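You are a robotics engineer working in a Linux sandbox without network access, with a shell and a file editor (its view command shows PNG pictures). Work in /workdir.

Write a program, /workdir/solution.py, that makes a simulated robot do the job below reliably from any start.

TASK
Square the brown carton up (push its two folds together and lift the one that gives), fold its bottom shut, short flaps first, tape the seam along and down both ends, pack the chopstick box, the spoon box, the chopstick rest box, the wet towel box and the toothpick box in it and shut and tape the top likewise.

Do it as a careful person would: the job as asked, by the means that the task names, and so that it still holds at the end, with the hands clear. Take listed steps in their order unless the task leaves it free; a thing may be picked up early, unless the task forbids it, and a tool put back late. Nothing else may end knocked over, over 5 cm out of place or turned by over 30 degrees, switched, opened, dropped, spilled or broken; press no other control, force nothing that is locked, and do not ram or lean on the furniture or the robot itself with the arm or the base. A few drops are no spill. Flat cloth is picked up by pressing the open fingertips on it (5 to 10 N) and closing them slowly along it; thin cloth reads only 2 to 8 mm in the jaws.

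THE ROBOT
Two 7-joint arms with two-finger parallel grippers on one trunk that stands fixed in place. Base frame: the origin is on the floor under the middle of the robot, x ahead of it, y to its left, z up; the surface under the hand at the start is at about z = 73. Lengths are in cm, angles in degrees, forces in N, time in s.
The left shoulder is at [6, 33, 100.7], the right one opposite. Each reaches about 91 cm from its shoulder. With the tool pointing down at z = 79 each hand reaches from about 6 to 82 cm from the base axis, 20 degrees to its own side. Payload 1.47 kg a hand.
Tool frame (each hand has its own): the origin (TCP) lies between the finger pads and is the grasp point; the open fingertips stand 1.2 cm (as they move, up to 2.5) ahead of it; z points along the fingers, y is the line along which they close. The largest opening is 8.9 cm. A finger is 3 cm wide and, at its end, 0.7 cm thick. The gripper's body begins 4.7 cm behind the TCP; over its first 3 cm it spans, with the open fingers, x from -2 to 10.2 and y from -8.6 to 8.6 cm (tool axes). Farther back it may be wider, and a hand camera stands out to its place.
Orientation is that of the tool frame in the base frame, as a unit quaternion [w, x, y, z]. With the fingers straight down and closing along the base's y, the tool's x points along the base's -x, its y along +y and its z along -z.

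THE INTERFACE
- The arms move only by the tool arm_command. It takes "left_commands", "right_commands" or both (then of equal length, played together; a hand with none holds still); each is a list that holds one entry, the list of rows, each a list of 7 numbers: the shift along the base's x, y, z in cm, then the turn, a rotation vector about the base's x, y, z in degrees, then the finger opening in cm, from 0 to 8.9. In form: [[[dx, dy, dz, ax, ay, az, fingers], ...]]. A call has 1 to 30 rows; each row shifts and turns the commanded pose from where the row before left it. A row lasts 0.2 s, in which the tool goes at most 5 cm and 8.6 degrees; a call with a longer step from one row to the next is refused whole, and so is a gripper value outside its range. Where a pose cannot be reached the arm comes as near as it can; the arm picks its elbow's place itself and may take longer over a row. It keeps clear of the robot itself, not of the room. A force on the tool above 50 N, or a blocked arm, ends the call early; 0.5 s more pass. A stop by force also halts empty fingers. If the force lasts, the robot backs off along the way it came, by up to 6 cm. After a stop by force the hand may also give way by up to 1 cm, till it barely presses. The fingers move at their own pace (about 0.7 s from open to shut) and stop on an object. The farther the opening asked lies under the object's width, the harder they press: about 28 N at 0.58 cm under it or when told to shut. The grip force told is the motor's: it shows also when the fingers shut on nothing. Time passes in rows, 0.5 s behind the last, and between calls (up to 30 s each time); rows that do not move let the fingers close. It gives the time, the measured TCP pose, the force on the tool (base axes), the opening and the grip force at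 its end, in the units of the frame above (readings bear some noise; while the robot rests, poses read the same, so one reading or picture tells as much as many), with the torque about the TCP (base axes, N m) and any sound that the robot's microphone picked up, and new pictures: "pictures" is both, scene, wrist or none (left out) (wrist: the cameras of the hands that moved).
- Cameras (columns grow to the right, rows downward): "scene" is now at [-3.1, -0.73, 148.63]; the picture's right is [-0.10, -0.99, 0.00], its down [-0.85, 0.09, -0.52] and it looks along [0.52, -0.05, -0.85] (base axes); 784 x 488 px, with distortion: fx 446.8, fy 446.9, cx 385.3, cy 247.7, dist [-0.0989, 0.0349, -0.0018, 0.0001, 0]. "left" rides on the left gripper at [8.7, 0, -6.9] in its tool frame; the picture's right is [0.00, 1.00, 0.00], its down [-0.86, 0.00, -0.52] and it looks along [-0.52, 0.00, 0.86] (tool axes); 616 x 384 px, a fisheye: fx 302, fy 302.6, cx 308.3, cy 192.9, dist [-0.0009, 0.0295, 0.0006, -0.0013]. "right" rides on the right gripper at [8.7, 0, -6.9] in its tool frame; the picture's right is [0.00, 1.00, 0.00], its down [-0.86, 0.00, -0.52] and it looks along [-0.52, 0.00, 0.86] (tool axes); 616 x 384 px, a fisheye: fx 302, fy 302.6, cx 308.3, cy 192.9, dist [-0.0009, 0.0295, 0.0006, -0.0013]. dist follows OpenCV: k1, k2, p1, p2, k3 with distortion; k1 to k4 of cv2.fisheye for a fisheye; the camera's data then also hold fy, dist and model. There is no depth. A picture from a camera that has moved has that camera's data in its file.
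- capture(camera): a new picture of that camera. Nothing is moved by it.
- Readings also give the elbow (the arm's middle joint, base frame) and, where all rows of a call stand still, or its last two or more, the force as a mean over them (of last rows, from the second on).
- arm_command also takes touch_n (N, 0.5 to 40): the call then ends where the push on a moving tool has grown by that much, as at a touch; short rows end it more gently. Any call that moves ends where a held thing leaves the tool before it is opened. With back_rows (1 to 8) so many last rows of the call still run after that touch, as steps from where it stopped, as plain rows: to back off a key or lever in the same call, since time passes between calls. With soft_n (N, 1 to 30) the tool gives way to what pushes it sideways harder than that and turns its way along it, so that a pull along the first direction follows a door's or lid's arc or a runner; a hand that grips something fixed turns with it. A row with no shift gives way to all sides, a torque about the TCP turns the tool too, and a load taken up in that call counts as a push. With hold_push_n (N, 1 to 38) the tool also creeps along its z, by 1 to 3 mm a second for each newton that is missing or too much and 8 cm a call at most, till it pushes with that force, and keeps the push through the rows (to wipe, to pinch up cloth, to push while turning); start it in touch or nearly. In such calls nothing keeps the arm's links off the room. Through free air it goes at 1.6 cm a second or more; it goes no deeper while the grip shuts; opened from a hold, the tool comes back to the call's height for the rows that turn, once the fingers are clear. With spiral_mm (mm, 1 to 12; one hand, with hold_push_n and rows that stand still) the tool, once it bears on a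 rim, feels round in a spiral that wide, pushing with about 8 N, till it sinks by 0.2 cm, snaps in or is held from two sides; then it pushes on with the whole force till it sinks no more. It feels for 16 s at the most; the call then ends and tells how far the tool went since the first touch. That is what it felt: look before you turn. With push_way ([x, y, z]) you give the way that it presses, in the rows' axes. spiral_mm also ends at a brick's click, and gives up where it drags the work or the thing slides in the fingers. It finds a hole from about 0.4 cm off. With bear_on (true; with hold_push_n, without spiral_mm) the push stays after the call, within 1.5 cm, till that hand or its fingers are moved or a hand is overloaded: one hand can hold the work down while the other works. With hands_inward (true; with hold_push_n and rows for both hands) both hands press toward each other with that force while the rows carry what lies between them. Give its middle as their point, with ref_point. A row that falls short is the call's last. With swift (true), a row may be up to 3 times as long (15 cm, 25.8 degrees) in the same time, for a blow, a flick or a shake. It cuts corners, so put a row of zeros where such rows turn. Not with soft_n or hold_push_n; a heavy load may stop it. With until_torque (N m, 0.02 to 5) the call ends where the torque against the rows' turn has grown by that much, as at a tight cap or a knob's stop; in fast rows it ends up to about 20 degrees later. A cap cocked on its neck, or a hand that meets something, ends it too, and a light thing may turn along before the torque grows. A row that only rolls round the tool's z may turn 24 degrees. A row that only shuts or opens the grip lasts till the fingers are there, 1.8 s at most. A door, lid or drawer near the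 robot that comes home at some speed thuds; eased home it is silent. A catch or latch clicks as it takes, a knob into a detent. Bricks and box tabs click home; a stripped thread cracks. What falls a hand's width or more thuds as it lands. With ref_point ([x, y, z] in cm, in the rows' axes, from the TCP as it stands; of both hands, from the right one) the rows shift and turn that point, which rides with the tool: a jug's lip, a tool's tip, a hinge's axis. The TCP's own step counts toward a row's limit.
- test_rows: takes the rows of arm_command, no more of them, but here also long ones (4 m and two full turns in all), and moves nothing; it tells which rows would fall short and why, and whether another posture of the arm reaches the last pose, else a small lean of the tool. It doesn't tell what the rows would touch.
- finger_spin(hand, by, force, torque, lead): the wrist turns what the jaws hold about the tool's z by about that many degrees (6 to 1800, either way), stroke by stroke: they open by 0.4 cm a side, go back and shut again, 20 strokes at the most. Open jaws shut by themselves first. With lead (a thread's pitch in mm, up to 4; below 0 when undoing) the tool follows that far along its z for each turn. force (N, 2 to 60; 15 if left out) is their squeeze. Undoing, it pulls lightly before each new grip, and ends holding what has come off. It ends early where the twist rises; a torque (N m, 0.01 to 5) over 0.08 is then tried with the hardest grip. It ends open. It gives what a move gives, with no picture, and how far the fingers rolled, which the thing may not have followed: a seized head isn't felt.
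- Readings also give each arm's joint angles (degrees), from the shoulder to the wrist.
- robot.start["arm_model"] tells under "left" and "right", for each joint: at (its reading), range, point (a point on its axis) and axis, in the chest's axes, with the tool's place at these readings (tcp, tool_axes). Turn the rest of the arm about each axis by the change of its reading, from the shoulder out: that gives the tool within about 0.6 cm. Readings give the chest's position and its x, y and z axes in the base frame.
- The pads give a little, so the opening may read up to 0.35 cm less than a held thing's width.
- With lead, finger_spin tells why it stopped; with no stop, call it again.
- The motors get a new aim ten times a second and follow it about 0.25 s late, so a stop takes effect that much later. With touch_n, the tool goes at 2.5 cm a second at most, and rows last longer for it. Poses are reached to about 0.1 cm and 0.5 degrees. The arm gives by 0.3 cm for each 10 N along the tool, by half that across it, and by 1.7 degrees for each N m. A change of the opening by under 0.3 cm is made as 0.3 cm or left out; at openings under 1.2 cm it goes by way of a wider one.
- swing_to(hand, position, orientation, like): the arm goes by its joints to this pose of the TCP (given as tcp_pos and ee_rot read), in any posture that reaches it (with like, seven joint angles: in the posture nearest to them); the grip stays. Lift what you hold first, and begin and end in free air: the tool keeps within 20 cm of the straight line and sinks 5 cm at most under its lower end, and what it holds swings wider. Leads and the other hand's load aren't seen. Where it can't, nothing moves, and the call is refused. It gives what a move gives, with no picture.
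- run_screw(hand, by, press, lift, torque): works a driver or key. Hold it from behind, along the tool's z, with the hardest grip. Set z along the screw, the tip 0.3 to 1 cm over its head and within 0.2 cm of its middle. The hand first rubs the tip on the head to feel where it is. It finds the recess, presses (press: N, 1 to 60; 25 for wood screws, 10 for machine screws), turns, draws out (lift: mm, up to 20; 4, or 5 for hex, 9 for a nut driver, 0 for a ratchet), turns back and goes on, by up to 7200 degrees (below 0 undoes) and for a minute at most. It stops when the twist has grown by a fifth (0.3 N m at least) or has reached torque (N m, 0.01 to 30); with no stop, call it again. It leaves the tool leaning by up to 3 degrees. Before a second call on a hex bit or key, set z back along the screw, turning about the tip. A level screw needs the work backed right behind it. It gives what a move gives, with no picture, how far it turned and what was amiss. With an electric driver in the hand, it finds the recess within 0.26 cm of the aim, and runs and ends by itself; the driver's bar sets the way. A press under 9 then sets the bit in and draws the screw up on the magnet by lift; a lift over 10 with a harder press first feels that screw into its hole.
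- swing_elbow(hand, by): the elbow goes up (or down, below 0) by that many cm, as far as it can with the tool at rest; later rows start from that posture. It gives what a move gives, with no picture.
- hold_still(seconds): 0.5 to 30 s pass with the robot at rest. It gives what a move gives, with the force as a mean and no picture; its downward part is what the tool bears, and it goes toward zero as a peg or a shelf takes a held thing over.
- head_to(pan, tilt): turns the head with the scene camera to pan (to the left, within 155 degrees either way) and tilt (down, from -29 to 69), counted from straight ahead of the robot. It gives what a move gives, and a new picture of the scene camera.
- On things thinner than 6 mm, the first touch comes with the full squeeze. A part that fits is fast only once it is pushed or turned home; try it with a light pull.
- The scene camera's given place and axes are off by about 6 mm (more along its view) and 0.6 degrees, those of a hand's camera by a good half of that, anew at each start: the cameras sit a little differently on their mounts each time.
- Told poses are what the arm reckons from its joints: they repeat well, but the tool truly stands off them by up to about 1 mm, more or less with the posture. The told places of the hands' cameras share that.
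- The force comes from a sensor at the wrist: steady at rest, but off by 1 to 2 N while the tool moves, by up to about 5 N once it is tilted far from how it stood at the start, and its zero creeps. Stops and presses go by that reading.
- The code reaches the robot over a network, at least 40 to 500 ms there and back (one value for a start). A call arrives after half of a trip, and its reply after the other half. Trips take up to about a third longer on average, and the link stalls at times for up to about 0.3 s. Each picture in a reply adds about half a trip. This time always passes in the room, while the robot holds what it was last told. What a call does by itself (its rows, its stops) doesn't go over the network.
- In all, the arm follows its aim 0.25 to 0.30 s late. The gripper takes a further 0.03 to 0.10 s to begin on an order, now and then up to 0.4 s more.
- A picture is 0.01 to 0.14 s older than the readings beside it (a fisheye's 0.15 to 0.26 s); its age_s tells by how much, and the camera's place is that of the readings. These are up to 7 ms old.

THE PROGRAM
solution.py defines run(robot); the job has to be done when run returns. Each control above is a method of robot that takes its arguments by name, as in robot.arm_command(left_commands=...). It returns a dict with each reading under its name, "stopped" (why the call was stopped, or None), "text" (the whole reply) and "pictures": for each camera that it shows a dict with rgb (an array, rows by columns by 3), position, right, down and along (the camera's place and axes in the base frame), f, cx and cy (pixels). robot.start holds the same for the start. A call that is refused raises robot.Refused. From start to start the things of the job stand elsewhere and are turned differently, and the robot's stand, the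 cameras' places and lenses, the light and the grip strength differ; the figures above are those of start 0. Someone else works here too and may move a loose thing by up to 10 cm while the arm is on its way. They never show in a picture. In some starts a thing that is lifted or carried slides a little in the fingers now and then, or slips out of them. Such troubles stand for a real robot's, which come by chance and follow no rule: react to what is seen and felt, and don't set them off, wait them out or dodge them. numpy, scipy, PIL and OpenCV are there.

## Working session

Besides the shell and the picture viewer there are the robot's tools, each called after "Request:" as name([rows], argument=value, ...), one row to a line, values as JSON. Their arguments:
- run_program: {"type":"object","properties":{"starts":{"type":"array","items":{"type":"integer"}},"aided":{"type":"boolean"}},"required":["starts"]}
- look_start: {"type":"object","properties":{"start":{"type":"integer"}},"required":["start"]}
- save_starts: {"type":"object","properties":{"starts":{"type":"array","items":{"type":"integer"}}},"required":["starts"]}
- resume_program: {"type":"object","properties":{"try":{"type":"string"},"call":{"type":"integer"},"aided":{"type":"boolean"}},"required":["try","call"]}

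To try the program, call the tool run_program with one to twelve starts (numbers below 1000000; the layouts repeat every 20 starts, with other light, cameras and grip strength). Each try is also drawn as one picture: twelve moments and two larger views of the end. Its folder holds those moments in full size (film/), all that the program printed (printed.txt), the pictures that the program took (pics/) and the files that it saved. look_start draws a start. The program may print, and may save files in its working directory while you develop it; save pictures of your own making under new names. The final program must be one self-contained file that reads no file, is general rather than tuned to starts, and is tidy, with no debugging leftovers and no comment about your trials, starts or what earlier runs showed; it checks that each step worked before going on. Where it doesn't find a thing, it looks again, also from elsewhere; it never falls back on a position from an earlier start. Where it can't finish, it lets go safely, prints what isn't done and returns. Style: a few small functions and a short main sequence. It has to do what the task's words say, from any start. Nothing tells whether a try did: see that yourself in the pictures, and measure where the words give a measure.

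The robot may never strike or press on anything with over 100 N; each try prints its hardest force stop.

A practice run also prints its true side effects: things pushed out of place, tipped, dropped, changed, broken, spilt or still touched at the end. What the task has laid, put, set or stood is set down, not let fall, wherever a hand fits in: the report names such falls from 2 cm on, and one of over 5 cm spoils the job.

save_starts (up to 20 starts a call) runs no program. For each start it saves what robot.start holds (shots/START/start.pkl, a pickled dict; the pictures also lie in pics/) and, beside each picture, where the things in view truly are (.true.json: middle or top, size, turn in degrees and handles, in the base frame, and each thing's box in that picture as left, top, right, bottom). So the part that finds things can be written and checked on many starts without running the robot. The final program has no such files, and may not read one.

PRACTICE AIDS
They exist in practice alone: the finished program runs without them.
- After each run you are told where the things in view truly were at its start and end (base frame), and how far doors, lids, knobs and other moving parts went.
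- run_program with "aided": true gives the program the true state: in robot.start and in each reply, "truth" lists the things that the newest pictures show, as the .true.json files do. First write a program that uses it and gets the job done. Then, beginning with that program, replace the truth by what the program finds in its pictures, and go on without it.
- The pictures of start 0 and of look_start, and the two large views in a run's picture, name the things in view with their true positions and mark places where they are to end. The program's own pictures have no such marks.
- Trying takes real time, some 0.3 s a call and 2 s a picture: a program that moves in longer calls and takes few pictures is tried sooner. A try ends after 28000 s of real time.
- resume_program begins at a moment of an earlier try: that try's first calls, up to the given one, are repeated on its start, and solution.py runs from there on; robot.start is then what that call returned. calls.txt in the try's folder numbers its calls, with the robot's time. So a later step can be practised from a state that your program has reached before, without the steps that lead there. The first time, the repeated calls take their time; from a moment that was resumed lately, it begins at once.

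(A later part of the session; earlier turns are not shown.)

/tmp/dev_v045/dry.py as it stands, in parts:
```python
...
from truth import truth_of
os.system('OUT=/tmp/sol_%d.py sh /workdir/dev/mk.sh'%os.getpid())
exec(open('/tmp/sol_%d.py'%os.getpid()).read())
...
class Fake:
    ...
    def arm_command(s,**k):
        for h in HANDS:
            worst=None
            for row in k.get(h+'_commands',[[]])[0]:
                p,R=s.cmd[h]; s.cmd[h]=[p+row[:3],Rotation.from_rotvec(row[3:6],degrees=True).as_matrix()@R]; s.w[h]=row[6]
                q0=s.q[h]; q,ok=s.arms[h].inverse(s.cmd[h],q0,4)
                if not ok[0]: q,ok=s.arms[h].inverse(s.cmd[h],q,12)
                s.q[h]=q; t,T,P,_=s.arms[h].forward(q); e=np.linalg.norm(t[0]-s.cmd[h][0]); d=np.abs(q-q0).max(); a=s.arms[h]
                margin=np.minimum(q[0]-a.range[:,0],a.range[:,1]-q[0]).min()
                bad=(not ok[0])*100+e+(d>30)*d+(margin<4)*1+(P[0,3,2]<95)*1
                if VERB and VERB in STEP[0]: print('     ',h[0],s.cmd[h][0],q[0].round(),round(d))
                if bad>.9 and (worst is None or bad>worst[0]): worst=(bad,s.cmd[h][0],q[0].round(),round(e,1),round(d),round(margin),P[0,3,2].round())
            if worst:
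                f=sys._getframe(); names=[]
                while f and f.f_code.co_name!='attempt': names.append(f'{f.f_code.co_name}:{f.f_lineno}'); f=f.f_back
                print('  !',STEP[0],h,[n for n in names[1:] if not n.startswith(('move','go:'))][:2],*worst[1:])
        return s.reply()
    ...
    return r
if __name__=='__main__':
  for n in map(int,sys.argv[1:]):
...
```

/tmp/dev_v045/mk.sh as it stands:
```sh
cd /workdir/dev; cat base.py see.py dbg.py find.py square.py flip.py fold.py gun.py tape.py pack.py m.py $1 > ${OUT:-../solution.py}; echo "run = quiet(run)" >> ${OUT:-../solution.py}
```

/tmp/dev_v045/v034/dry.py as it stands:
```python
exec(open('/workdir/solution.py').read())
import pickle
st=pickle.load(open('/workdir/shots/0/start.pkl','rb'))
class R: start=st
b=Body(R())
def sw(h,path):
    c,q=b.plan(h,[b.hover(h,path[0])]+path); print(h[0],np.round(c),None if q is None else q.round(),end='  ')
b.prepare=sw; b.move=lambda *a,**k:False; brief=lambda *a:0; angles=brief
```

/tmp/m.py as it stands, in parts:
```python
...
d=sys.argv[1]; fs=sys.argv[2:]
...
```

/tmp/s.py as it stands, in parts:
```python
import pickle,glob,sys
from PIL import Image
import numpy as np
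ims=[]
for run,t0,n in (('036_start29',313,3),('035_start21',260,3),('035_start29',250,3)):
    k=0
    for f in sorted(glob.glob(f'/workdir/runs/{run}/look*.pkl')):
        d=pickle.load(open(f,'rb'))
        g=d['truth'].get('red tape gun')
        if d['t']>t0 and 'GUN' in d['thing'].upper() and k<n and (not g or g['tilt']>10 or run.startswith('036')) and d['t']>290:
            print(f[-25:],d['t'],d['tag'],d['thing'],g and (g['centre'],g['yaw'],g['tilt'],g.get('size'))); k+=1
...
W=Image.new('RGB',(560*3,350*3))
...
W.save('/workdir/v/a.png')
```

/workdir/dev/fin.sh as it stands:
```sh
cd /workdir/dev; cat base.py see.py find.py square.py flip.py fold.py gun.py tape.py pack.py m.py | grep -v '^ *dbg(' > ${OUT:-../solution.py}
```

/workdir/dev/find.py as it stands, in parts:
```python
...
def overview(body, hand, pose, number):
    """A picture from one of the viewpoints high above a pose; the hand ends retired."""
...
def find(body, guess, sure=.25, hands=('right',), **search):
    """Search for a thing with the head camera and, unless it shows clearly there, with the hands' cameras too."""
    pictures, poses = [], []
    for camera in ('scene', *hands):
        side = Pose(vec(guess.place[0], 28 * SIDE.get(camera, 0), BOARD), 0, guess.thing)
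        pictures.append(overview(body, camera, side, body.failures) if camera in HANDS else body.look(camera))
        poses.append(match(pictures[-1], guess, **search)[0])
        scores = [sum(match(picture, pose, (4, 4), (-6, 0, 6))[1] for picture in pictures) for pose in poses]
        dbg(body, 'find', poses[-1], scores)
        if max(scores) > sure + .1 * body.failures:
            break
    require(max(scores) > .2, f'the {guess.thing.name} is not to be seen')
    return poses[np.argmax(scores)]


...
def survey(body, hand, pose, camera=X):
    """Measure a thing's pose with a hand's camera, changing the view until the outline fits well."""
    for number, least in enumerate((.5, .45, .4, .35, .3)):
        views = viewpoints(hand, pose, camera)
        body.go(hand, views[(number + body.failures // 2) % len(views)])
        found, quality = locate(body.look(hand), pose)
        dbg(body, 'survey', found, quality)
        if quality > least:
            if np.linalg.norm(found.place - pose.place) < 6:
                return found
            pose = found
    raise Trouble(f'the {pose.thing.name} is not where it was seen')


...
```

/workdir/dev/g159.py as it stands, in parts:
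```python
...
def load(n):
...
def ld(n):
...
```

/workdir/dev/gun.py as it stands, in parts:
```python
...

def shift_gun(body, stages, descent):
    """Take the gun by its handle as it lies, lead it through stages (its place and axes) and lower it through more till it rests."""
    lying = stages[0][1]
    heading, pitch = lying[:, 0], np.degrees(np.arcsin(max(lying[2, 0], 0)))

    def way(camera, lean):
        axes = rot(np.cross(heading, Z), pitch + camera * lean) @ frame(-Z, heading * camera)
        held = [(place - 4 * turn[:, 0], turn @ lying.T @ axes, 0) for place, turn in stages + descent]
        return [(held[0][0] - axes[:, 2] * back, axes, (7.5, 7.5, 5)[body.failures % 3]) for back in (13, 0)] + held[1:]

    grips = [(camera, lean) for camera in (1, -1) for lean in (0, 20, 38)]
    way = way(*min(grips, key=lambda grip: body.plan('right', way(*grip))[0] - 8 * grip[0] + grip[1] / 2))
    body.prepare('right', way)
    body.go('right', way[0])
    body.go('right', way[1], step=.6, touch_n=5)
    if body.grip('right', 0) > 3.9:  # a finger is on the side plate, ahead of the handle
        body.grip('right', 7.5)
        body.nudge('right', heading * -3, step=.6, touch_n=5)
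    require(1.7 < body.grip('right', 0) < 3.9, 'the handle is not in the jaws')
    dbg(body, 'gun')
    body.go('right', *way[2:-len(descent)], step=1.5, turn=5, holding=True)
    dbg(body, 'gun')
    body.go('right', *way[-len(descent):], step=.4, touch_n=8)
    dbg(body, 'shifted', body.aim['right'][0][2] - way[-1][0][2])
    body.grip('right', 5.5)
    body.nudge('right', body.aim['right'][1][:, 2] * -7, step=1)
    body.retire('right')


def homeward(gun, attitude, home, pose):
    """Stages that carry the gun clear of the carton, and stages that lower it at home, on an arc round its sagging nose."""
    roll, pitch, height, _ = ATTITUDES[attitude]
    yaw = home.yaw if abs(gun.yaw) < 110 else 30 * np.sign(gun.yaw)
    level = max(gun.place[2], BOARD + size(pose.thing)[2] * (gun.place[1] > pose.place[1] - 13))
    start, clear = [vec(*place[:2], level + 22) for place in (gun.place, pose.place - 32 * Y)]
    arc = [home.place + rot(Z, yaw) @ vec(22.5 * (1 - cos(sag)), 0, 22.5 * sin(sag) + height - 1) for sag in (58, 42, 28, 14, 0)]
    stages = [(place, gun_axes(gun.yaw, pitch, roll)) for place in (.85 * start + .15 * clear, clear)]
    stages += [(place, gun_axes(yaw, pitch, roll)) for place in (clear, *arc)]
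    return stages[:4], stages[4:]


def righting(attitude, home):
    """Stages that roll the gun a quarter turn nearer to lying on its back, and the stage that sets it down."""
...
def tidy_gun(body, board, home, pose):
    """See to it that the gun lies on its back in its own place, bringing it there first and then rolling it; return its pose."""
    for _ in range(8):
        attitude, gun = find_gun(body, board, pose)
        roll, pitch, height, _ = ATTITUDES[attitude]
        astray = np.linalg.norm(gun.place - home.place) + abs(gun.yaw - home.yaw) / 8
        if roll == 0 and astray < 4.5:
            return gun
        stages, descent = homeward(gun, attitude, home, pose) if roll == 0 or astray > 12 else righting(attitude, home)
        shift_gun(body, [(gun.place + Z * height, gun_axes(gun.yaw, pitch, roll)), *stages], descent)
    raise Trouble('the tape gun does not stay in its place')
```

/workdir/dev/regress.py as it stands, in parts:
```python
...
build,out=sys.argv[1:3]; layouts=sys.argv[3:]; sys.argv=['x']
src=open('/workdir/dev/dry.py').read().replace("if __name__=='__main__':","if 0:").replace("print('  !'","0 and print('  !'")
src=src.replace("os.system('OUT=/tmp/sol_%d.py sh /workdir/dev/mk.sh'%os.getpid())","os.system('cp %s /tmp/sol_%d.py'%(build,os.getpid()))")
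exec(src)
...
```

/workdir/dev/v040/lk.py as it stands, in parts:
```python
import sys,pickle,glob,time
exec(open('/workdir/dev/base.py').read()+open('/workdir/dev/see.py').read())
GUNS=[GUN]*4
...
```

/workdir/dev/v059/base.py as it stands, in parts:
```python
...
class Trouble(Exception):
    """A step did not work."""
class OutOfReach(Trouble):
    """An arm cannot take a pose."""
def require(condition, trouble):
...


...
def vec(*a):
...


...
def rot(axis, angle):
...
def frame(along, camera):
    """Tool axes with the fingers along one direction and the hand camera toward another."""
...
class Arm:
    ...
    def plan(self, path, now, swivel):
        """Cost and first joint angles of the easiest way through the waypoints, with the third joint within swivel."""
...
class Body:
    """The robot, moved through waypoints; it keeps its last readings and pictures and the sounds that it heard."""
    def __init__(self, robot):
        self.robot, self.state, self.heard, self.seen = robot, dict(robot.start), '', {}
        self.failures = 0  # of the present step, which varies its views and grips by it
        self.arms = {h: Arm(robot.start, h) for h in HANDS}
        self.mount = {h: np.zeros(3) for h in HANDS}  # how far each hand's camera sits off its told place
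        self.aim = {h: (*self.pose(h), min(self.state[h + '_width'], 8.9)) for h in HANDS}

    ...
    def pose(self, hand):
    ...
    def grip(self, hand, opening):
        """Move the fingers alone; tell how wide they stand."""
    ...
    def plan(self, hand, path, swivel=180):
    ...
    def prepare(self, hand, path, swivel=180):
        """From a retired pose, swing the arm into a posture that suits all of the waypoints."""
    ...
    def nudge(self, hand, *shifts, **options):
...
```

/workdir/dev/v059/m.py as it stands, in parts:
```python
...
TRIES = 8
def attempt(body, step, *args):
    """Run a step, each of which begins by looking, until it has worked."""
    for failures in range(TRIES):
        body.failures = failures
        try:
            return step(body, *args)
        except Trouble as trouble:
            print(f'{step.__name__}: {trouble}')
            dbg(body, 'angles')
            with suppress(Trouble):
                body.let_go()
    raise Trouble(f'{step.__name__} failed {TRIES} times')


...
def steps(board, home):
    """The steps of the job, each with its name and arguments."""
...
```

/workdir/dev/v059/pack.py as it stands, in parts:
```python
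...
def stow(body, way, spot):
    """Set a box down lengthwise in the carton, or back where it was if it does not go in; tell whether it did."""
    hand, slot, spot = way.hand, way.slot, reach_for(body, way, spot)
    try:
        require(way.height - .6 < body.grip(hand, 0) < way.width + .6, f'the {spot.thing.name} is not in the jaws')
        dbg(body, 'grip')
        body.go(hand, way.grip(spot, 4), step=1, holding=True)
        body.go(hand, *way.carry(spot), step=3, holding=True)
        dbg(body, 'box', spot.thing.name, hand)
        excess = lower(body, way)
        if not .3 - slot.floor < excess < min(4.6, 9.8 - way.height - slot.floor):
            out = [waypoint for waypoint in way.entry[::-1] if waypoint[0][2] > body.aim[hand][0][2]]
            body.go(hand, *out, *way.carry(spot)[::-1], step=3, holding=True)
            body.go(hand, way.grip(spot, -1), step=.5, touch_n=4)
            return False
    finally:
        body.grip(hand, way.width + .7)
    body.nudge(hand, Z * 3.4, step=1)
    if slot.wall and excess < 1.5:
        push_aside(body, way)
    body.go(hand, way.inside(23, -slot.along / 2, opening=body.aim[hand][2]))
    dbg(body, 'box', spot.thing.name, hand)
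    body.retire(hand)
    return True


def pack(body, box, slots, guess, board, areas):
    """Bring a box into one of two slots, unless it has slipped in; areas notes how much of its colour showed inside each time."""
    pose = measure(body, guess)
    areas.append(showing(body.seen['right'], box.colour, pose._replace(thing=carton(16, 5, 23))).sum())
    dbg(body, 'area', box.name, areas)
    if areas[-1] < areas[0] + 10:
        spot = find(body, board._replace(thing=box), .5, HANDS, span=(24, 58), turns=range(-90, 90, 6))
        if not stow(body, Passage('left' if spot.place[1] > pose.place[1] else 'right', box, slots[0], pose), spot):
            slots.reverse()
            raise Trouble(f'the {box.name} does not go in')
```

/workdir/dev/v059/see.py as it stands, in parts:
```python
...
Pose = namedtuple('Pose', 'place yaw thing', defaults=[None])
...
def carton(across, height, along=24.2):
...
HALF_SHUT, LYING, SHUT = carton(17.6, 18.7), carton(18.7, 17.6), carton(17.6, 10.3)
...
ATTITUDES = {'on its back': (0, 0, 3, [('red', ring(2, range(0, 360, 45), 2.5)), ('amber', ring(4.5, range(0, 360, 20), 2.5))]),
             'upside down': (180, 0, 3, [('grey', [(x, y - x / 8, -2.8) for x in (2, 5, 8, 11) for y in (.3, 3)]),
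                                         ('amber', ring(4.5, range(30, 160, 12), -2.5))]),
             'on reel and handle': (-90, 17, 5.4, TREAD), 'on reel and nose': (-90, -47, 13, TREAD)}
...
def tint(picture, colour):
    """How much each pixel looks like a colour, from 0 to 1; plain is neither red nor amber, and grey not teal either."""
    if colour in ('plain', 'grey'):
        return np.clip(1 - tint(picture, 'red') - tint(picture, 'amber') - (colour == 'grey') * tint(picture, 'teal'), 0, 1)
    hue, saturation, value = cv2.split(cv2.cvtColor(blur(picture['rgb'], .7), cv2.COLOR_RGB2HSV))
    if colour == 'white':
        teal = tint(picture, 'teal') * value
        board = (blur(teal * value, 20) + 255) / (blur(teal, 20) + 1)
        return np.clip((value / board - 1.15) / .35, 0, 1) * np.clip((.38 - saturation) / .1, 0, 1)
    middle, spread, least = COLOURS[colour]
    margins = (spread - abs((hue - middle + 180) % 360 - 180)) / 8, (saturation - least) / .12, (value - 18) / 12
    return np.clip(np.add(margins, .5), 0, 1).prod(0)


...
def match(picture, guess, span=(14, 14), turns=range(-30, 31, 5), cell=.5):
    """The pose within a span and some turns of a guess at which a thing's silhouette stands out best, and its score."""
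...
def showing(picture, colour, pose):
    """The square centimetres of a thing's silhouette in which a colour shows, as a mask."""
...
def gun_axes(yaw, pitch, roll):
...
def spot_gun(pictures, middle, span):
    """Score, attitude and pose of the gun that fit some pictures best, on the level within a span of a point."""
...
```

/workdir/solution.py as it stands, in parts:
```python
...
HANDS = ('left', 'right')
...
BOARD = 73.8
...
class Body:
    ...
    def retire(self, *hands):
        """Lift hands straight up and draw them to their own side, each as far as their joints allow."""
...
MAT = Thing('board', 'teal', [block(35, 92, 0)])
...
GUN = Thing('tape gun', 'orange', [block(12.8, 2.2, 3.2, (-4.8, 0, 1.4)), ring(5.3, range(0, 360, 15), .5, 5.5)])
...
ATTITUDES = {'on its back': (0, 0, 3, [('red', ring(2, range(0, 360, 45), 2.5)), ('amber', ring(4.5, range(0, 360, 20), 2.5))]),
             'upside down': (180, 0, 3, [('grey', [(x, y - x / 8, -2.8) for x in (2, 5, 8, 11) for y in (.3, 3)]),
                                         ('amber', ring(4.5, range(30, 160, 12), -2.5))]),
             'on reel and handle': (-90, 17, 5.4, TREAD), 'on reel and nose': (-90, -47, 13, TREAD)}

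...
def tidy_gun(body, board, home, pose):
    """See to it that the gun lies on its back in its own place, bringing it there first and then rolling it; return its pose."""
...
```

View /workdir/v/a.png

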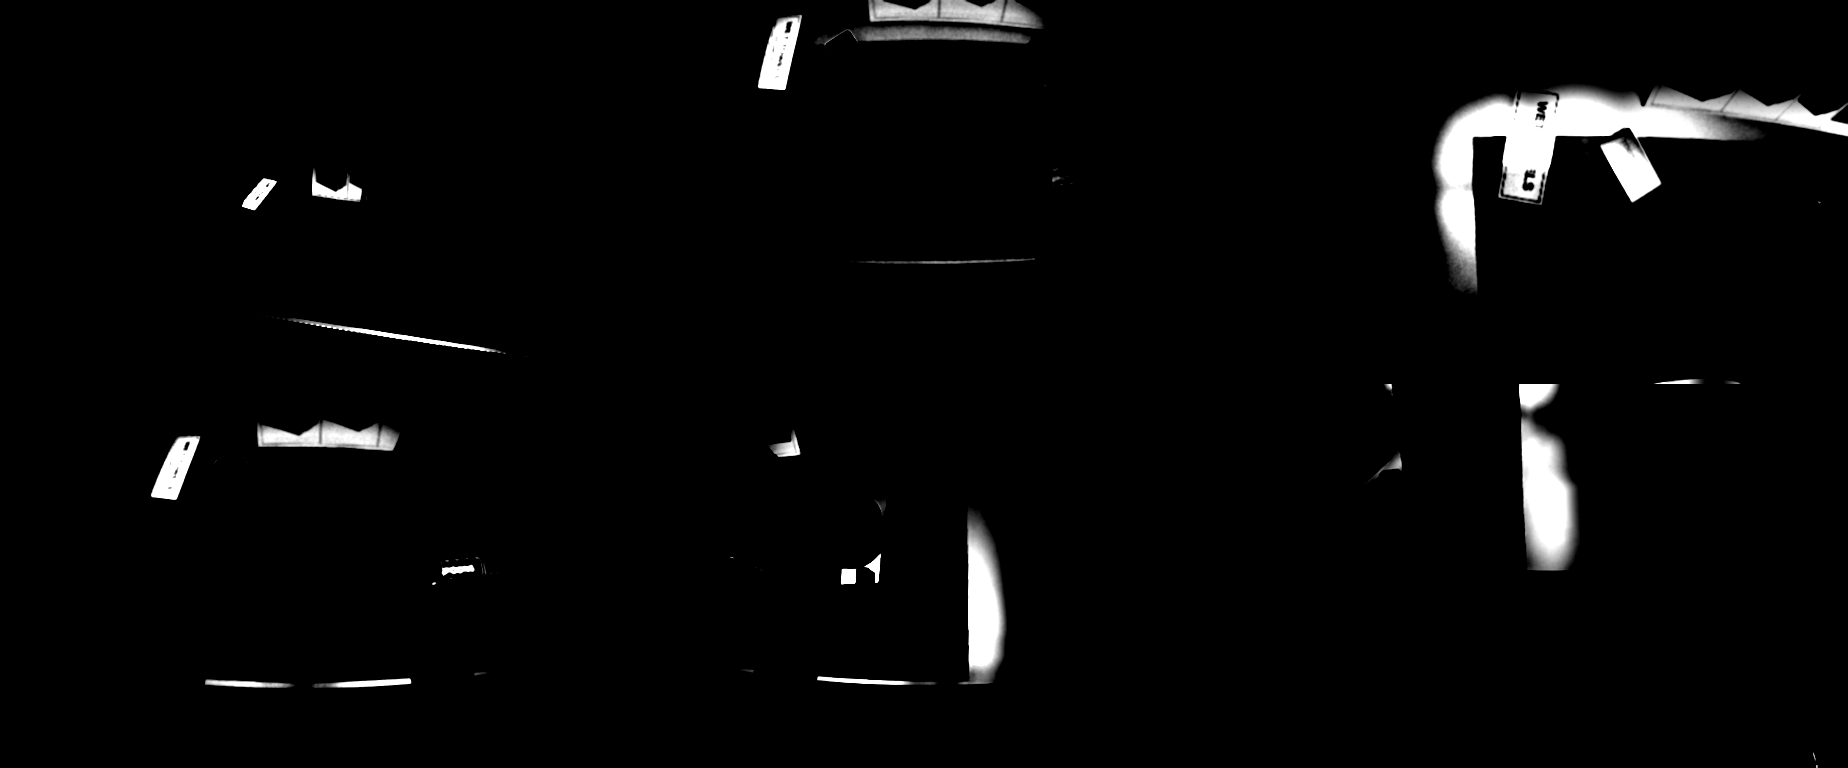

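```bash
cd /workdir; mkdir -p dev/v063; cp dev/{base,see,find,square,flip,fold,gun,tape,pack,m}.py dev/v063/
python3 - <<'E'
def sub(f,a,b):
    s=open(f).read(); assert s.count(a)==1,(f,a,s.count(a)); open(f,'w').write(s.replace(a,b))
# far gun
sub('dev/gun.py','''def shift_gun(body, stages, descent):
    """Take the gun by its handle as it lies, lead it through stages (its place and axes) and lower it through more till it rests."""
    lying = stages[0][1]
    heading, pitch = lying[:, 0], np.degrees(np.arcsin(max(lying[2, 0], 0)))

    def way(camera, lean):
        axes = rot(np.cross(heading, Z), pitch + camera * lean) @ frame(-Z, heading * camera)
        held = [(place - 4 * turn[:, 0], turn @ lying.T @ axes, 0) for place, turn in stages + descent]
        return [(held[0][0] - axes[:, 2] * back, axes, (7.5, 7.5, 5)[body.failures % 3]) for back in (13, 0)] + held[1:]

    grips = [(camera, lean) for camera in (1, -1) for lean in (0, 20, 38)]
    way = way(*min(grips, key=lambda grip: body.plan('right', way(*grip))[0] - 8 * grip[0] + grip[1] / 2))
    body.prepare('right', way)
''','''def easiest(body, lying, routes):
    """Waypoints of the easiest grip on the handle for the first route within reach, and how many of them make its descent."""
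    heading, pitch = lying[1][:, 0], np.degrees(np.arcsin(max(lying[1][2, 0], 0)))

    def option(stages, camera, lean):
        axes = rot(np.cross(heading, Z), pitch + camera * lean) @ frame(-Z, heading * camera)
        held = [(place - 4 * turn[:, 0], turn @ lying[1].T @ axes, 0) for place, turn in (lying, *stages)]
        way = [(held[0][0] - axes[:, 2] * back, axes, (7.5, 7.5, 5)[body.failures % 3]) for back in (13, 0)] + held[1:]
        return body.plan('right', way)[0] - 8 * camera + lean / 2, way

    for stages, descent in routes:
        cost, way = best(*(option(stages + descent, camera, lean) for camera in (1, -1) for lean in (0, 20, 38, 47)), by=min)
        if cost < np.inf:
            return way, len(descent)
    raise OutOfReach('the tape gun lies out of reach')


def shift_gun(body, lying, routes):
    """Take the gun by its handle as it lies, lead it through a route's stages (its place and axes) and lower it till it rests."""
    way, descent = easiest(body, lying, routes)
    body.prepare('right', way)
''')
sub('dev/gun.py',"body.nudge('right', heading * -3,","body.nudge('right', lying[1][:, 0] * -3,")
sub('dev/gun.py',"*way[2:-len(descent)]","*way[2:-descent]")
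sub('dev/gun.py',"*way[-len(descent):]","*way[-descent:]")
sub('dev/gun.py','''def homeward(gun, attitude, home, pose):
    """Stages that carry the gun clear of the carton, and stages that lower it at home, on an arc round its sagging nose."""
    roll, pitch, height, _ = ATTITUDES[attitude]
    yaw = home.yaw if abs(gun.yaw) < 110 else 30 * np.sign(gun.yaw)
''','''def carrying(gun, attitude, goal, pose):
    """Stages that carry the gun clear of the carton, and stages that lower it at a goal, on an arc round its sagging nose."""
    roll, pitch, height, _ = ATTITUDES[attitude]
''')
sub('dev/gun.py',"arc = [home.place + rot(Z, yaw) @","arc = [goal.place + rot(Z, goal.yaw) @")
sub('dev/gun.py',"stages += [(place, gun_axes(yaw, pitch, roll)) for place in (clear, *arc)]\n    return stages[:4], stages[4:]\n",
'''stages += [(place, gun_axes(goal.yaw, pitch, roll)) for place in (clear, *arc)]
    return stages[:4], stages[4:]


def homeward(gun, attitude, home, pose):
    """Routes that bring the gun home: turned as it belongs, or nearly, and else just as it lies."""
    turned = Pose(home.place, home.yaw if abs(gun.yaw) < 110 else 30 * np.sign(gun.yaw))
    unturned = Pose(home.place + 4.5 * (X - rot(Z, gun.yaw)[:, 0]), gun.yaw)
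    return [carrying(gun, attitude, goal, pose) for goal in (turned, unturned)]
''')
sub('dev/gun.py','''        stages, descent = homeward(gun, attitude, home, pose) if roll == 0 or astray > 12 else righting(attitude, home)
        shift_gun(body, [(gun.place + Z * height, gun_axes(gun.yaw, pitch, roll)), *stages], descent)
''','''        routes = homeward(gun, attitude, home, pose) if roll == 0 or astray > 12 else [righting(attitude, home)]
        shift_gun(body, (gun.place + Z * height, gun_axes(gun.yaw, pitch, roll)), routes)
''')
sub('dev/gun.py',"cost, way = best(*(option(stages + descent, camera, lean) for camera in (1, -1) for lean in (0, 20, 38, 47)), by=min)",
 "options = [option(stages + descent, camera, lean) for camera in (1, -1) for lean in (0, 20, 38, 47)]\n        cost, way = min(options, key=lambda found: found[0])")
# doubts
sub('dev/base.py',"""        self.arms = {h""","""        self.misses = []  # places where the present step looked or gripped in vain
        self.arms = {h""")
sub('dev/m.py','''    for failures in range(TRIES):
''','''    body.misses.clear()
    for failures in range(TRIES):
''')
sub('dev/find.py','''    return poses[np.argmax(scores)]
''','''    misses = [sum(np.linalg.norm(pose.place - place) < 10 for place in body.misses) for pose in poses]
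    return poses[np.argmax(scores * .6 ** np.array(misses))]
''')
sub('dev/find.py','''"""Search for a thing with the head camera and, unless it shows clearly there, with the hands' cameras too."""''',
'''"""Search for a thing with the head camera and, unless it shows clearly there, with the hands' cameras too.
    Places where it was missed count less, as a glare can look like it."""''')
sub('dev/find.py','''    raise Trouble(f'the {pose.thing.name} is not where it was seen')''','''    body.misses.append(pose.place)
    raise Trouble(f'the {pose.thing.name} is not where it was seen')''')
sub('dev/pack.py','''        require(way.height - .6 < body.grip(hand, 0) < way.width + .6, f'the {spot.thing.name} is not in the jaws')
''','''        width = body.grip(hand, 0)
        if width < 1:
            body.misses.append(spot.place)
        require(way.height - .6 < width < way.width + .6, f'the {spot.thing.name} is not in the jaws')
''')
sub('dev/see.py','''    if colour == 'white':
''','''    if colour == 'pale':
        return np.clip((value - 90) / 40, 0, 1) * np.clip((.38 - saturation) / .1, 0, 1)
    if colour == 'white':
''')
sub('dev/pack.py','''    areas.append(showing(body.seen['right'], box.colour, pose._replace(thing=carton(16, 5, 23))).sum())
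''','''    picture = overview(body, 'right', pose._replace(thing=SHUT), 0)
    areas.append(showing(picture, box.colour.replace('white', 'pale'), pose._replace(thing=carton(16, 5, 23))).sum())
''')
E
OUT=/tmp/s.py sh dev/fin.sh
cat > dev/g181.py <<'E'
exec(open('dev/g159.py').read().split('b=S.match')[0])
import pickle,glob,re
class R: start=pickle.load(open('shots/1/start.pkl','rb'))
b=S.Body(R); V=S.vec
home=S.Pose(V(61.4,-30.2,S.BOARD),0,S.GUN); car=S.Pose(V(59,0,S.BOARD),0,S.SHUT)
for att,x,y,yaw in (('on its back',81.9,-28,156),('on its back',84,-28,170),('on its back',86,-28,130),('on its back',70,-32,156),('on its back',70.4,-30,180),('on reel and handle',84,-30,160),('on reel and handle',70,-32,160)):
    g=S.Pose(V(x,y,S.BOARD),yaw,S.GUN); roll,pitch,h,_=S.ATTITUDES[att]
    try:
        way,n=S.easiest(b,(g.place+S.Z*h,S.gun_axes(yaw,pitch,roll)),S.homeward(g,att,home,car)); print(att,x,y,yaw,way[1][1][:,2],way[-1][0],way[-1][1][:,2],round(b.plan('right',way)[0]))
    except S.Trouble as t: print(att,x,y,yaw,t)
# pale area inside, before and after the white box
for st,c in ((157,(47.6,0,0)),(160,(52.2,0,-1)),(162,(53.2,-1.6,-2)),(163,(53.6,0,0)),(165,(53.6,0,0)),(166,(53.7,4.6,5)),(171,(50,7,7)),(178,(57.8,0,0)),(179,(48.7,-5,-6))):
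    P=f'runs/063_start{st}/pics/'; out=[]
    for f in sorted(glob.glob(P+'*_right.json')):
        j=json.load(open(f)); n=os.path.basename(f)[:-5]
        if int(n[:3])>300 and abs(j['position'][1]-c[1])<4 and 121<j['position'][2]<128:
            out.append(int(S.showing(ld(n),'pale',S.Pose(V(*c[:2],S.BOARD),c[2],S.carton(16,5,23))).sum()))
    print(st,out)
E
python3 dev/g181.py /tmp/s.py
```

```text
on its back 81.9 -28 156 [ 0.3 -0.1 -0.9] [ 57.9 -32.2  75.8] [-0.3 -0.2 -0.9] 27
on its back 84 -28 170 [ 0.6 -0.1 -0.8] [ 74.3 -31.7  75.8] [ 0.6 -0.1 -0.8] 15
on its back 86 -28 130 the tape gun lies out of reach
on its back 70 -32 156 [ 0.  0. -1.] [ 57.9 -32.2  75.8] [ 0.  0. -1.] 18
on its back 70.4 -30 180 [ 0.  0. -1.] [ 57.9 -32.2  75.8] [ 0.  0. -1.] 18
on reel and handle 84 -30 160 [ 0.5 -0.2 -0.9] [ 73.7 -33.   77. ] [ 0.5 -0.2 -0.9] 16
on reel and handle 70 -32 160 [ 0. -0. -1.] [ 58.1 -32.1  77. ] [-0. -0. -1.] 16
157 [35, 38, 82, 111, 118]
160 [26, 96, 113, 126]
162 [1, 39, 69, 90, 100]
163 [0, 43, 85, 103, 114]
165 [0, 34, 78, 110, 114]
166 [1, 45, 83, 89, 55, 83, 108]
171 [5, 47, 100, 121, 141]
178 [28, 90, 128, 168, 121, 204, 121]
179 [46, 85, 113, 126]
```

Request:
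save_starts(starts=[181])

```text
shots/181: start.pkl, pics/000_scene.true.json, pics/000_right.true.json, pics/000_left.true.json
```

```bash
cd /workdir; cat > dev/g181b.py <<'E'
exec(open('dev/g159.py').read().split('b=S.match')[0])
import pickle
class R: start=pickle.load(open('shots/181/start.pkl','rb'))
b=S.Body(R); V=S.vec; X,Y,Z=np.eye(3); rot=S.rot
P='runs/063_start181/pics/'
board=S.match(ld('002_scene'), S.Pose(S.vec(50,0,S.BOARD),0,S.MAT), span=(25,25))[0]; print(board[:2])
home=S.spot_gun([ld('003_scene')],board.place+X*10,(32,58))[2]; print(home[:2])
sc,att,g=S.spot_gun([ld('558_scene')],board.place+X*10,(32,58)); print(sc,att,g[:2])
car=S.steps(board,home)[-1][2]; print(car[:2])
home=S.Pose(V(61.4,-30.2,S.BOARD),0,S.GUN)
for dx in (-1,0,1,2,3):
    gg=g._replace(place=g.place+X*dx); lying=(gg.place+Z*3,S.gun_axes(gg.yaw,0,0)); heading=lying[1][:,0]
    for stages,descent in S.homeward(gg,att,home,car):
        c=[]
        for camera in (1,-1):
            for lean in (0,20,38,47):
                axes=rot(np.cross(heading,Z),camera*lean)@S.frame(-Z,heading*camera)
                held=[(p-4*t[:,0],t@lying[1].T@axes,0) for p,t in (lying,*stages,*descent)]
                way=[(held[0][0]-axes[:,2]*k,axes,7.5) for k in (13,0)]+held[1:]
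                c.append(float(np.round(b.plan('right',way)[0])))
        print(dx,c)
E
python3 dev/g181b.py /tmp/s.py
```

```text
(array([66.5,  1.5, 73.8]), 0)
(array([ 63. , -29.5,  73.8]), 0)
0.86746776 on its back (array([ 82. , -28. ,  73.8]), 156)
(array([59.5,  0. , 73.8]), np.float64(0.0))
-1 [inf, inf, inf, inf, inf, 22.0, inf, inf]
-1 [inf, inf, inf, inf, inf, 16.0, 14.0, 16.0]
0 [inf, inf, inf, inf, inf, 27.0, inf, inf]
0 [inf, inf, inf, inf, inf, 21.0, 14.0, 16.0]
1 [inf, inf, inf, inf, inf, inf, inf, inf]
1 [inf, inf, inf, inf, inf, inf, 15.0, 16.0]
2 [inf, inf, inf, inf, inf, inf, inf, inf]
2 [inf, inf, inf, inf, inf, inf, 17.0, 18.0]
3 [inf, inf, inf, inf, inf, inf, inf, inf]
3 [inf, inf, inf, inf, inf, inf, 19.0, 20.0]
```

```bash
cd /workdir; cmp solution.py dev/final_063.py && echo "solution = final_063"; diff dev/v063/pack.py dev/pack.py; diff dev/v063/find.py dev/find.py
(ONLY=pack timeout 200 python3 dev/dry.py 0 1 2 3 4 5 6 7 8 9 > /tmp/d1.txt 2>&1 &  ONLY=pack timeout 200 python3 dev/dry.py 10 11 12 13 14 15 16 17 18 19 > /tmp/d2.txt 2>&1; wait); cat /tmp/d1.txt /tmp/d2.txt | grep -i "layout\|TROUBLE\|overview\|Error\|Traceback" | cut -c1-170 | tr '\n' ';'
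```

```text
solution = final_063
119c119,122
<         require(way.height - .6 < body.grip(hand, 0) < way.width + .6, f'the {spot.thing.name} is not in the jaws')
---
>         width = body.grip(hand, 0)
>         if width < 1:
>             body.misses.append(spot.place)
>         require(way.height - .6 < width < way.width + .6, f'the {spot.thing.name} is not in the jaws')
144c147,148
<     areas.append(showing(body.seen['right'], box.colour, pose._replace(thing=carton(16, 5, 23))).sum())
---
>     picture = overview(body, 'right', pose._replace(thing=SHUT), 0)
>     areas.append(showing(picture, box.colour.replace('white', 'pale'), pose._replace(thing=carton(16, 5, 23))).sum())
30c30,31
<     """Search for a thing with the head camera and, unless it shows clearly there, with the hands' cameras too."""
---
>     """Search for a thing with the head camera and, unless it shows clearly there, with the hands' cameras too.
>     Places where it was missed count less, as a glare can look like it."""
41c42,43
<     return poses[np.argmax(scores)]
---
>     misses = [sum(np.linalg.norm(pose.place - place) < 10 for place in body.misses) for pose in poses]
>     return poses[np.argmax(scores * .6 ** np.array(misses))]
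74a77
>     body.misses.append(pose.place)
layout 0;  TROUBLE pack BOXES[0] the chopstick box does not go in;  TROUBLE pack BOXES[1] the spoon box does not go in;  TROUBLE pack BOXES[2] the chopstick rest box does not go in;  TROUBLE pack BOXES[3] the wet towel box does not go in;  TROUBLE pack BOXES[4] the toothpick box does not go in;layout 1;  TROUBLE pack BOXES[0] the chopstick box does not go in;  TROUBLE pack BOXES[1] the spoon box does not go in;  TROUBLE pack BOXES[2] the chopstick rest box does not go in;  TROUBLE pack BOXES[3] the wet towel box does not go in;  TROUBLE pack BOXES[4] the toothpick box does not go in;layout 2;  TROUBLE pack BOXES[0] the chopstick box does not go in;  TROUBLE pack BOXES[1] the spoon box does not go in;  TROUBLE pack BOXES[2] the chopstick rest box does not go in;  TROUBLE pack BOXES[3] the wet towel box does not go in;  TROUBLE pack BOXES[4] the toothpick box does not go in;layout 3;  TROUBLE pack BOXES[0] the chopstick box does not go in;  TROUBLE pack BOXES[1] the spoon box does not go in;  TROUBLE pack BOXES[2] the chopstick rest box does not go in;  TROUBLE pack BOXES[3] the wet towel box does not go in;  TROUBLE pack BOXES[4] the toothpick box does not go in;layout 4;  TROUBLE pack BOXES[0] the chopstick box does not go in;  TROUBLE pack BOXES[1] the spoon box does not go in;  TROUBLE pack BOXES[2] the chopstick rest box does not go in;  TROUBLE pack BOXES[3] the wet towel box does not go in;  TROUBLE pack BOXES[4] the toothpick box does not go in;layout 5;  TROUBLE pack BOXES[0] the chopstick box does not go in;  TROUBLE pack BOXES[1] the spoon box does not go in;  TROUBLE pack BOXES[2] the chopstick rest box does not go in;  TROUBLE pack BOXES[3] the wet towel box does not go in;  TROUBLE pack BOXES[4] the toothpick box does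 not go in;layout 6;  TROUBLE pack BOXES[0] the chopstick box does not go in;  TROUBLE pack BOXES[1] the spoon box does not go in;  TROUBLE pack BOXES[2] the chopstick rest box does not go in;  TROUBLE pack BOXES[3] the wet towel box does not go in;  TROUBLE pack BOXES[4] the toothpick box does not go in;layout 7;  TROUBLE pack BOXES[0] the chopstick box does not go in;  TROUBLE pack BOXES[1] the spoon box does not go in;  TROUBLE pack BOXES[2] the chopstick rest box does not go in;  TROUBLE pack BOXES[3] the wet towel box does not go in;  TROUBLE pack BOXES[4] the toothpick box does not go in;layout 8;  TROUBLE pack BOXES[0] the chopstick box does not go in;  TROUBLE pack BOXES[1] the spoon box does not go in;  TROUBLE pack BOXES[2] the chopstick rest box does not go in;  TROUBLE pack BOXES[3] the wet towel box does not go in;  TROUBLE pack BOXES[4] the toothpick box does not go in;layout 9;  TROUBLE pack BOXES[0] the chopstick box does not go in;  TROUBLE pack BOXES[1] the spoon box does not go in;  TROUBLE pack BOXES[2] the chopstick rest box does not go in;  TROUBLE pack BOXES[3] the wet towel box does not go in;  TROUBLE pack BOXES[4] the toothpick box does not go in;layout 10;  TROUBLE pack BOXES[0] the chopstick box does not go in;  TROUBLE pack BOXES[1] the spoon box does not go in;  TROUBLE pack BOXES[2] the chopstick rest box does not go in;  TROUBLE pack BOXES[3] the wet towel box does not go in;  TROUBLE pack BOXES[4] the toothpick box does not go in;layout 11;  TROUBLE pack BOXES[0] the chopstick box does not go in;  TROUBLE pack BOXES[1] the spoon box does not go in;  TROUBLE pack BOXES[2] the chopstick rest box does not go in;  TROUBLE pack BOXES[3] the wet towel box does not go in;  TROUBLE pack BOXES[4] the toothpick box does not go in;layout 12;  TROUBLE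 pack BOXES[0] the chopstick box does not go in;  TROUBLE pack BOXES[1] the spoon box does not go in;  TROUBLE pack BOXES[2] the chopstick rest box does not go in;  TROUBLE pack BOXES[3] the wet towel box does not go in;  TROUBLE pack BOXES[4] the toothpick box does not go in;layout 13;  TROUBLE pack BOXES[0] the chopstick box does not go in;  TROUBLE pack BOXES[1] the spoon box does not go in;  TROUBLE pack BOXES[2] the chopstick rest box does not go in;  TROUBLE pack BOXES[3] the wet towel box does not go in;  TROUBLE pack BOXES[4] the toothpick box does not go in;layout 14;  TROUBLE pack BOXES[0] the chopstick box does not go in;  TROUBLE pack BOXES[1] the spoon box does not go in;  TROUBLE pack BOXES[2] the chopstick rest box does not go in;  TROUBLE pack BOXES[3] the wet towel box does not go in;  TROUBLE pack BOXES[4] the toothpick box does not go in;layout 15;  TROUBLE pack BOXES[0] the chopstick box does not go in;  TROUBLE pack BOXES[1] the spoon box does not go in;  TROUBLE pack BOXES[2] the chopstick rest box does not go in;  TROUBLE pack BOXES[3] the wet towel box does not go in;  TROUBLE pack BOXES[4] the toothpick box does not go in;layout 16;  TROUBLE pack BOXES[0] the chopstick box does not go in;  TROUBLE pack BOXES[1] the spoon box does not go in;  TROUBLE pack BOXES[2] the chopstick rest box does not go in;  TROUBLE pack BOXES[3] the wet towel box does not go in;  TROUBLE pack BOXES[4] the toothpick box does not go in;layout 17;  TROUBLE pack BOXES[0] the chopstick box does not go in;  TROUBLE pack BOXES[1] the spoon box does not go in;  TROUBLE pack BOXES[2] the chopstick rest box does not go in;  TROUBLE pack BOXES[3] the wet towel box does not go in;  TROUBLE pack BOXES[4] the toothpick box does not go in;layout 18;  TROUBLE pack BOXES[0] the chopstick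 box does not go in;  TROUBLE pack BOXES[1] the spoon box does not go in;  TROUBLE pack BOXES[2] the chopstick rest box does not go in;  TROUBLE pack BOXES[3] the wet towel box does not go in;  TROUBLE pack BOXES[4] the toothpick box does not go in;layout 19;  TROUBLE pack BOXES[0] the chopstick box does not go in;  TROUBLE pack BOXES[1] the spoon box does not go in;  TROUBLE pack BOXES[2] the chopstick rest box does not go in;  TROUBLE pack BOXES[3] the wet towel box does not go in;  TROUBLE pack BOXES[4] the toothpick box does not go in;
```

```bash
cd /workdir; sh dev/fin.sh; cp solution.py dev/final_064.py; grep -n "dbg\|truth\|open(" solution.py; awk 'length>150' solution.py | wc -l
cat > dev/dry5.py <<'E'
import sys,os,hashlib
build=sys.argv[1]; sys.argv=['x']
src=open('/workdir/dev/dry.py').read().replace("if __name__=='__main__':","if 0:").replace("print('  !'","0 and print('  !'")
src=src.replace("os.system('OUT=/tmp/sol_%d.py sh /workdir/dev/mk.sh'%os.getpid())","os.system('cp %s /tmp/sol_%d.py'%(build,os.getpid()))")
exec(src)
REC=[]; _a=Fake.arm_command
def ac(s,**k): REC.append(str({a:np.round(v,2).tolist() for a,v in k.items()})); return _a(s,**k)
Fake.arm_command=ac
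for n,h in ((1,(61.4,-30.2)),(19,(35,-40.5))):
  for att,dx,dy,yaw in (('on its back',8,3,40),('on its back',22,2,156),('on reel and handle',2,1,28),('on reel and nose',15,5,120),('upside down',1,1,10)):
    r=Fake(n); b=Body(r); b.retire(*HANDS); REC.clear()
    home=Pose(vec(*h,BOARD),0,GUN); board=Pose(home.place+vec(4.5,31,0),0,MAT)
    seq=[(att,Pose(home.place+vec(dx,dy,0),yaw,GUN)),('on its back',home)]
    def find_gun(*a): return seq.pop(0)
    try: tidy_gun(b,board,home,steps(board,home)[-1][2]); res='ok'
    except Trouble as t: res=str(t)
    print(n,att,dx,res,len(REC),hashlib.md5(''.join(REC).encode()).hexdigest()[:6])
E
python3 dev/dry5.py dev/final_063.py > /tmp/o.txt 2>&1 & python3 dev/dry5.py dev/final_064.py > /tmp/n.txt 2>&1; wait; paste -d'|' /tmp/o.txt /tmp/n.txt
python3 - <<'E'
import solution as S, numpy as np
print(np.argmax([.42,.46,.52] * .6 ** np.array([0,0,1])))
E
```

```text
0
1 on its back 8 ok 11 8544e3|1 on its back 8 ok 11 8544e3
1 on its back 22 the right hand cannot reach its work 0 d41d8c|1 on its back 22 ok 11 13fe72
1 on reel and handle 2 ok 9 e49ea5|1 on reel and handle 2 ok 9 e49ea5
1 on reel and nose 15 the right hand cannot reach its work 0 d41d8c|1 on reel and nose 15 ok 10 4fef68
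1 upside down 1 ok 10 31d0df|1 upside down 1 ok 10 31d0df
19 on its back 8 ok 10 19137d|19 on its back 8 ok 10 19137d
19 on its back 22 ok 11 2e1d5c|19 on its back 22 ok 11 2e1d5c
19 on reel and handle 2 ok 9 2142a7|19 on reel and handle 2 ok 9 2142a7
19 on reel and nose 15 ok 11 ca4d89|19 on reel and nose 15 ok 11 ca4d89
19 upside down 1 ok 10 9fb38c|19 upside down 1 ok 10 9fb38c
1
```

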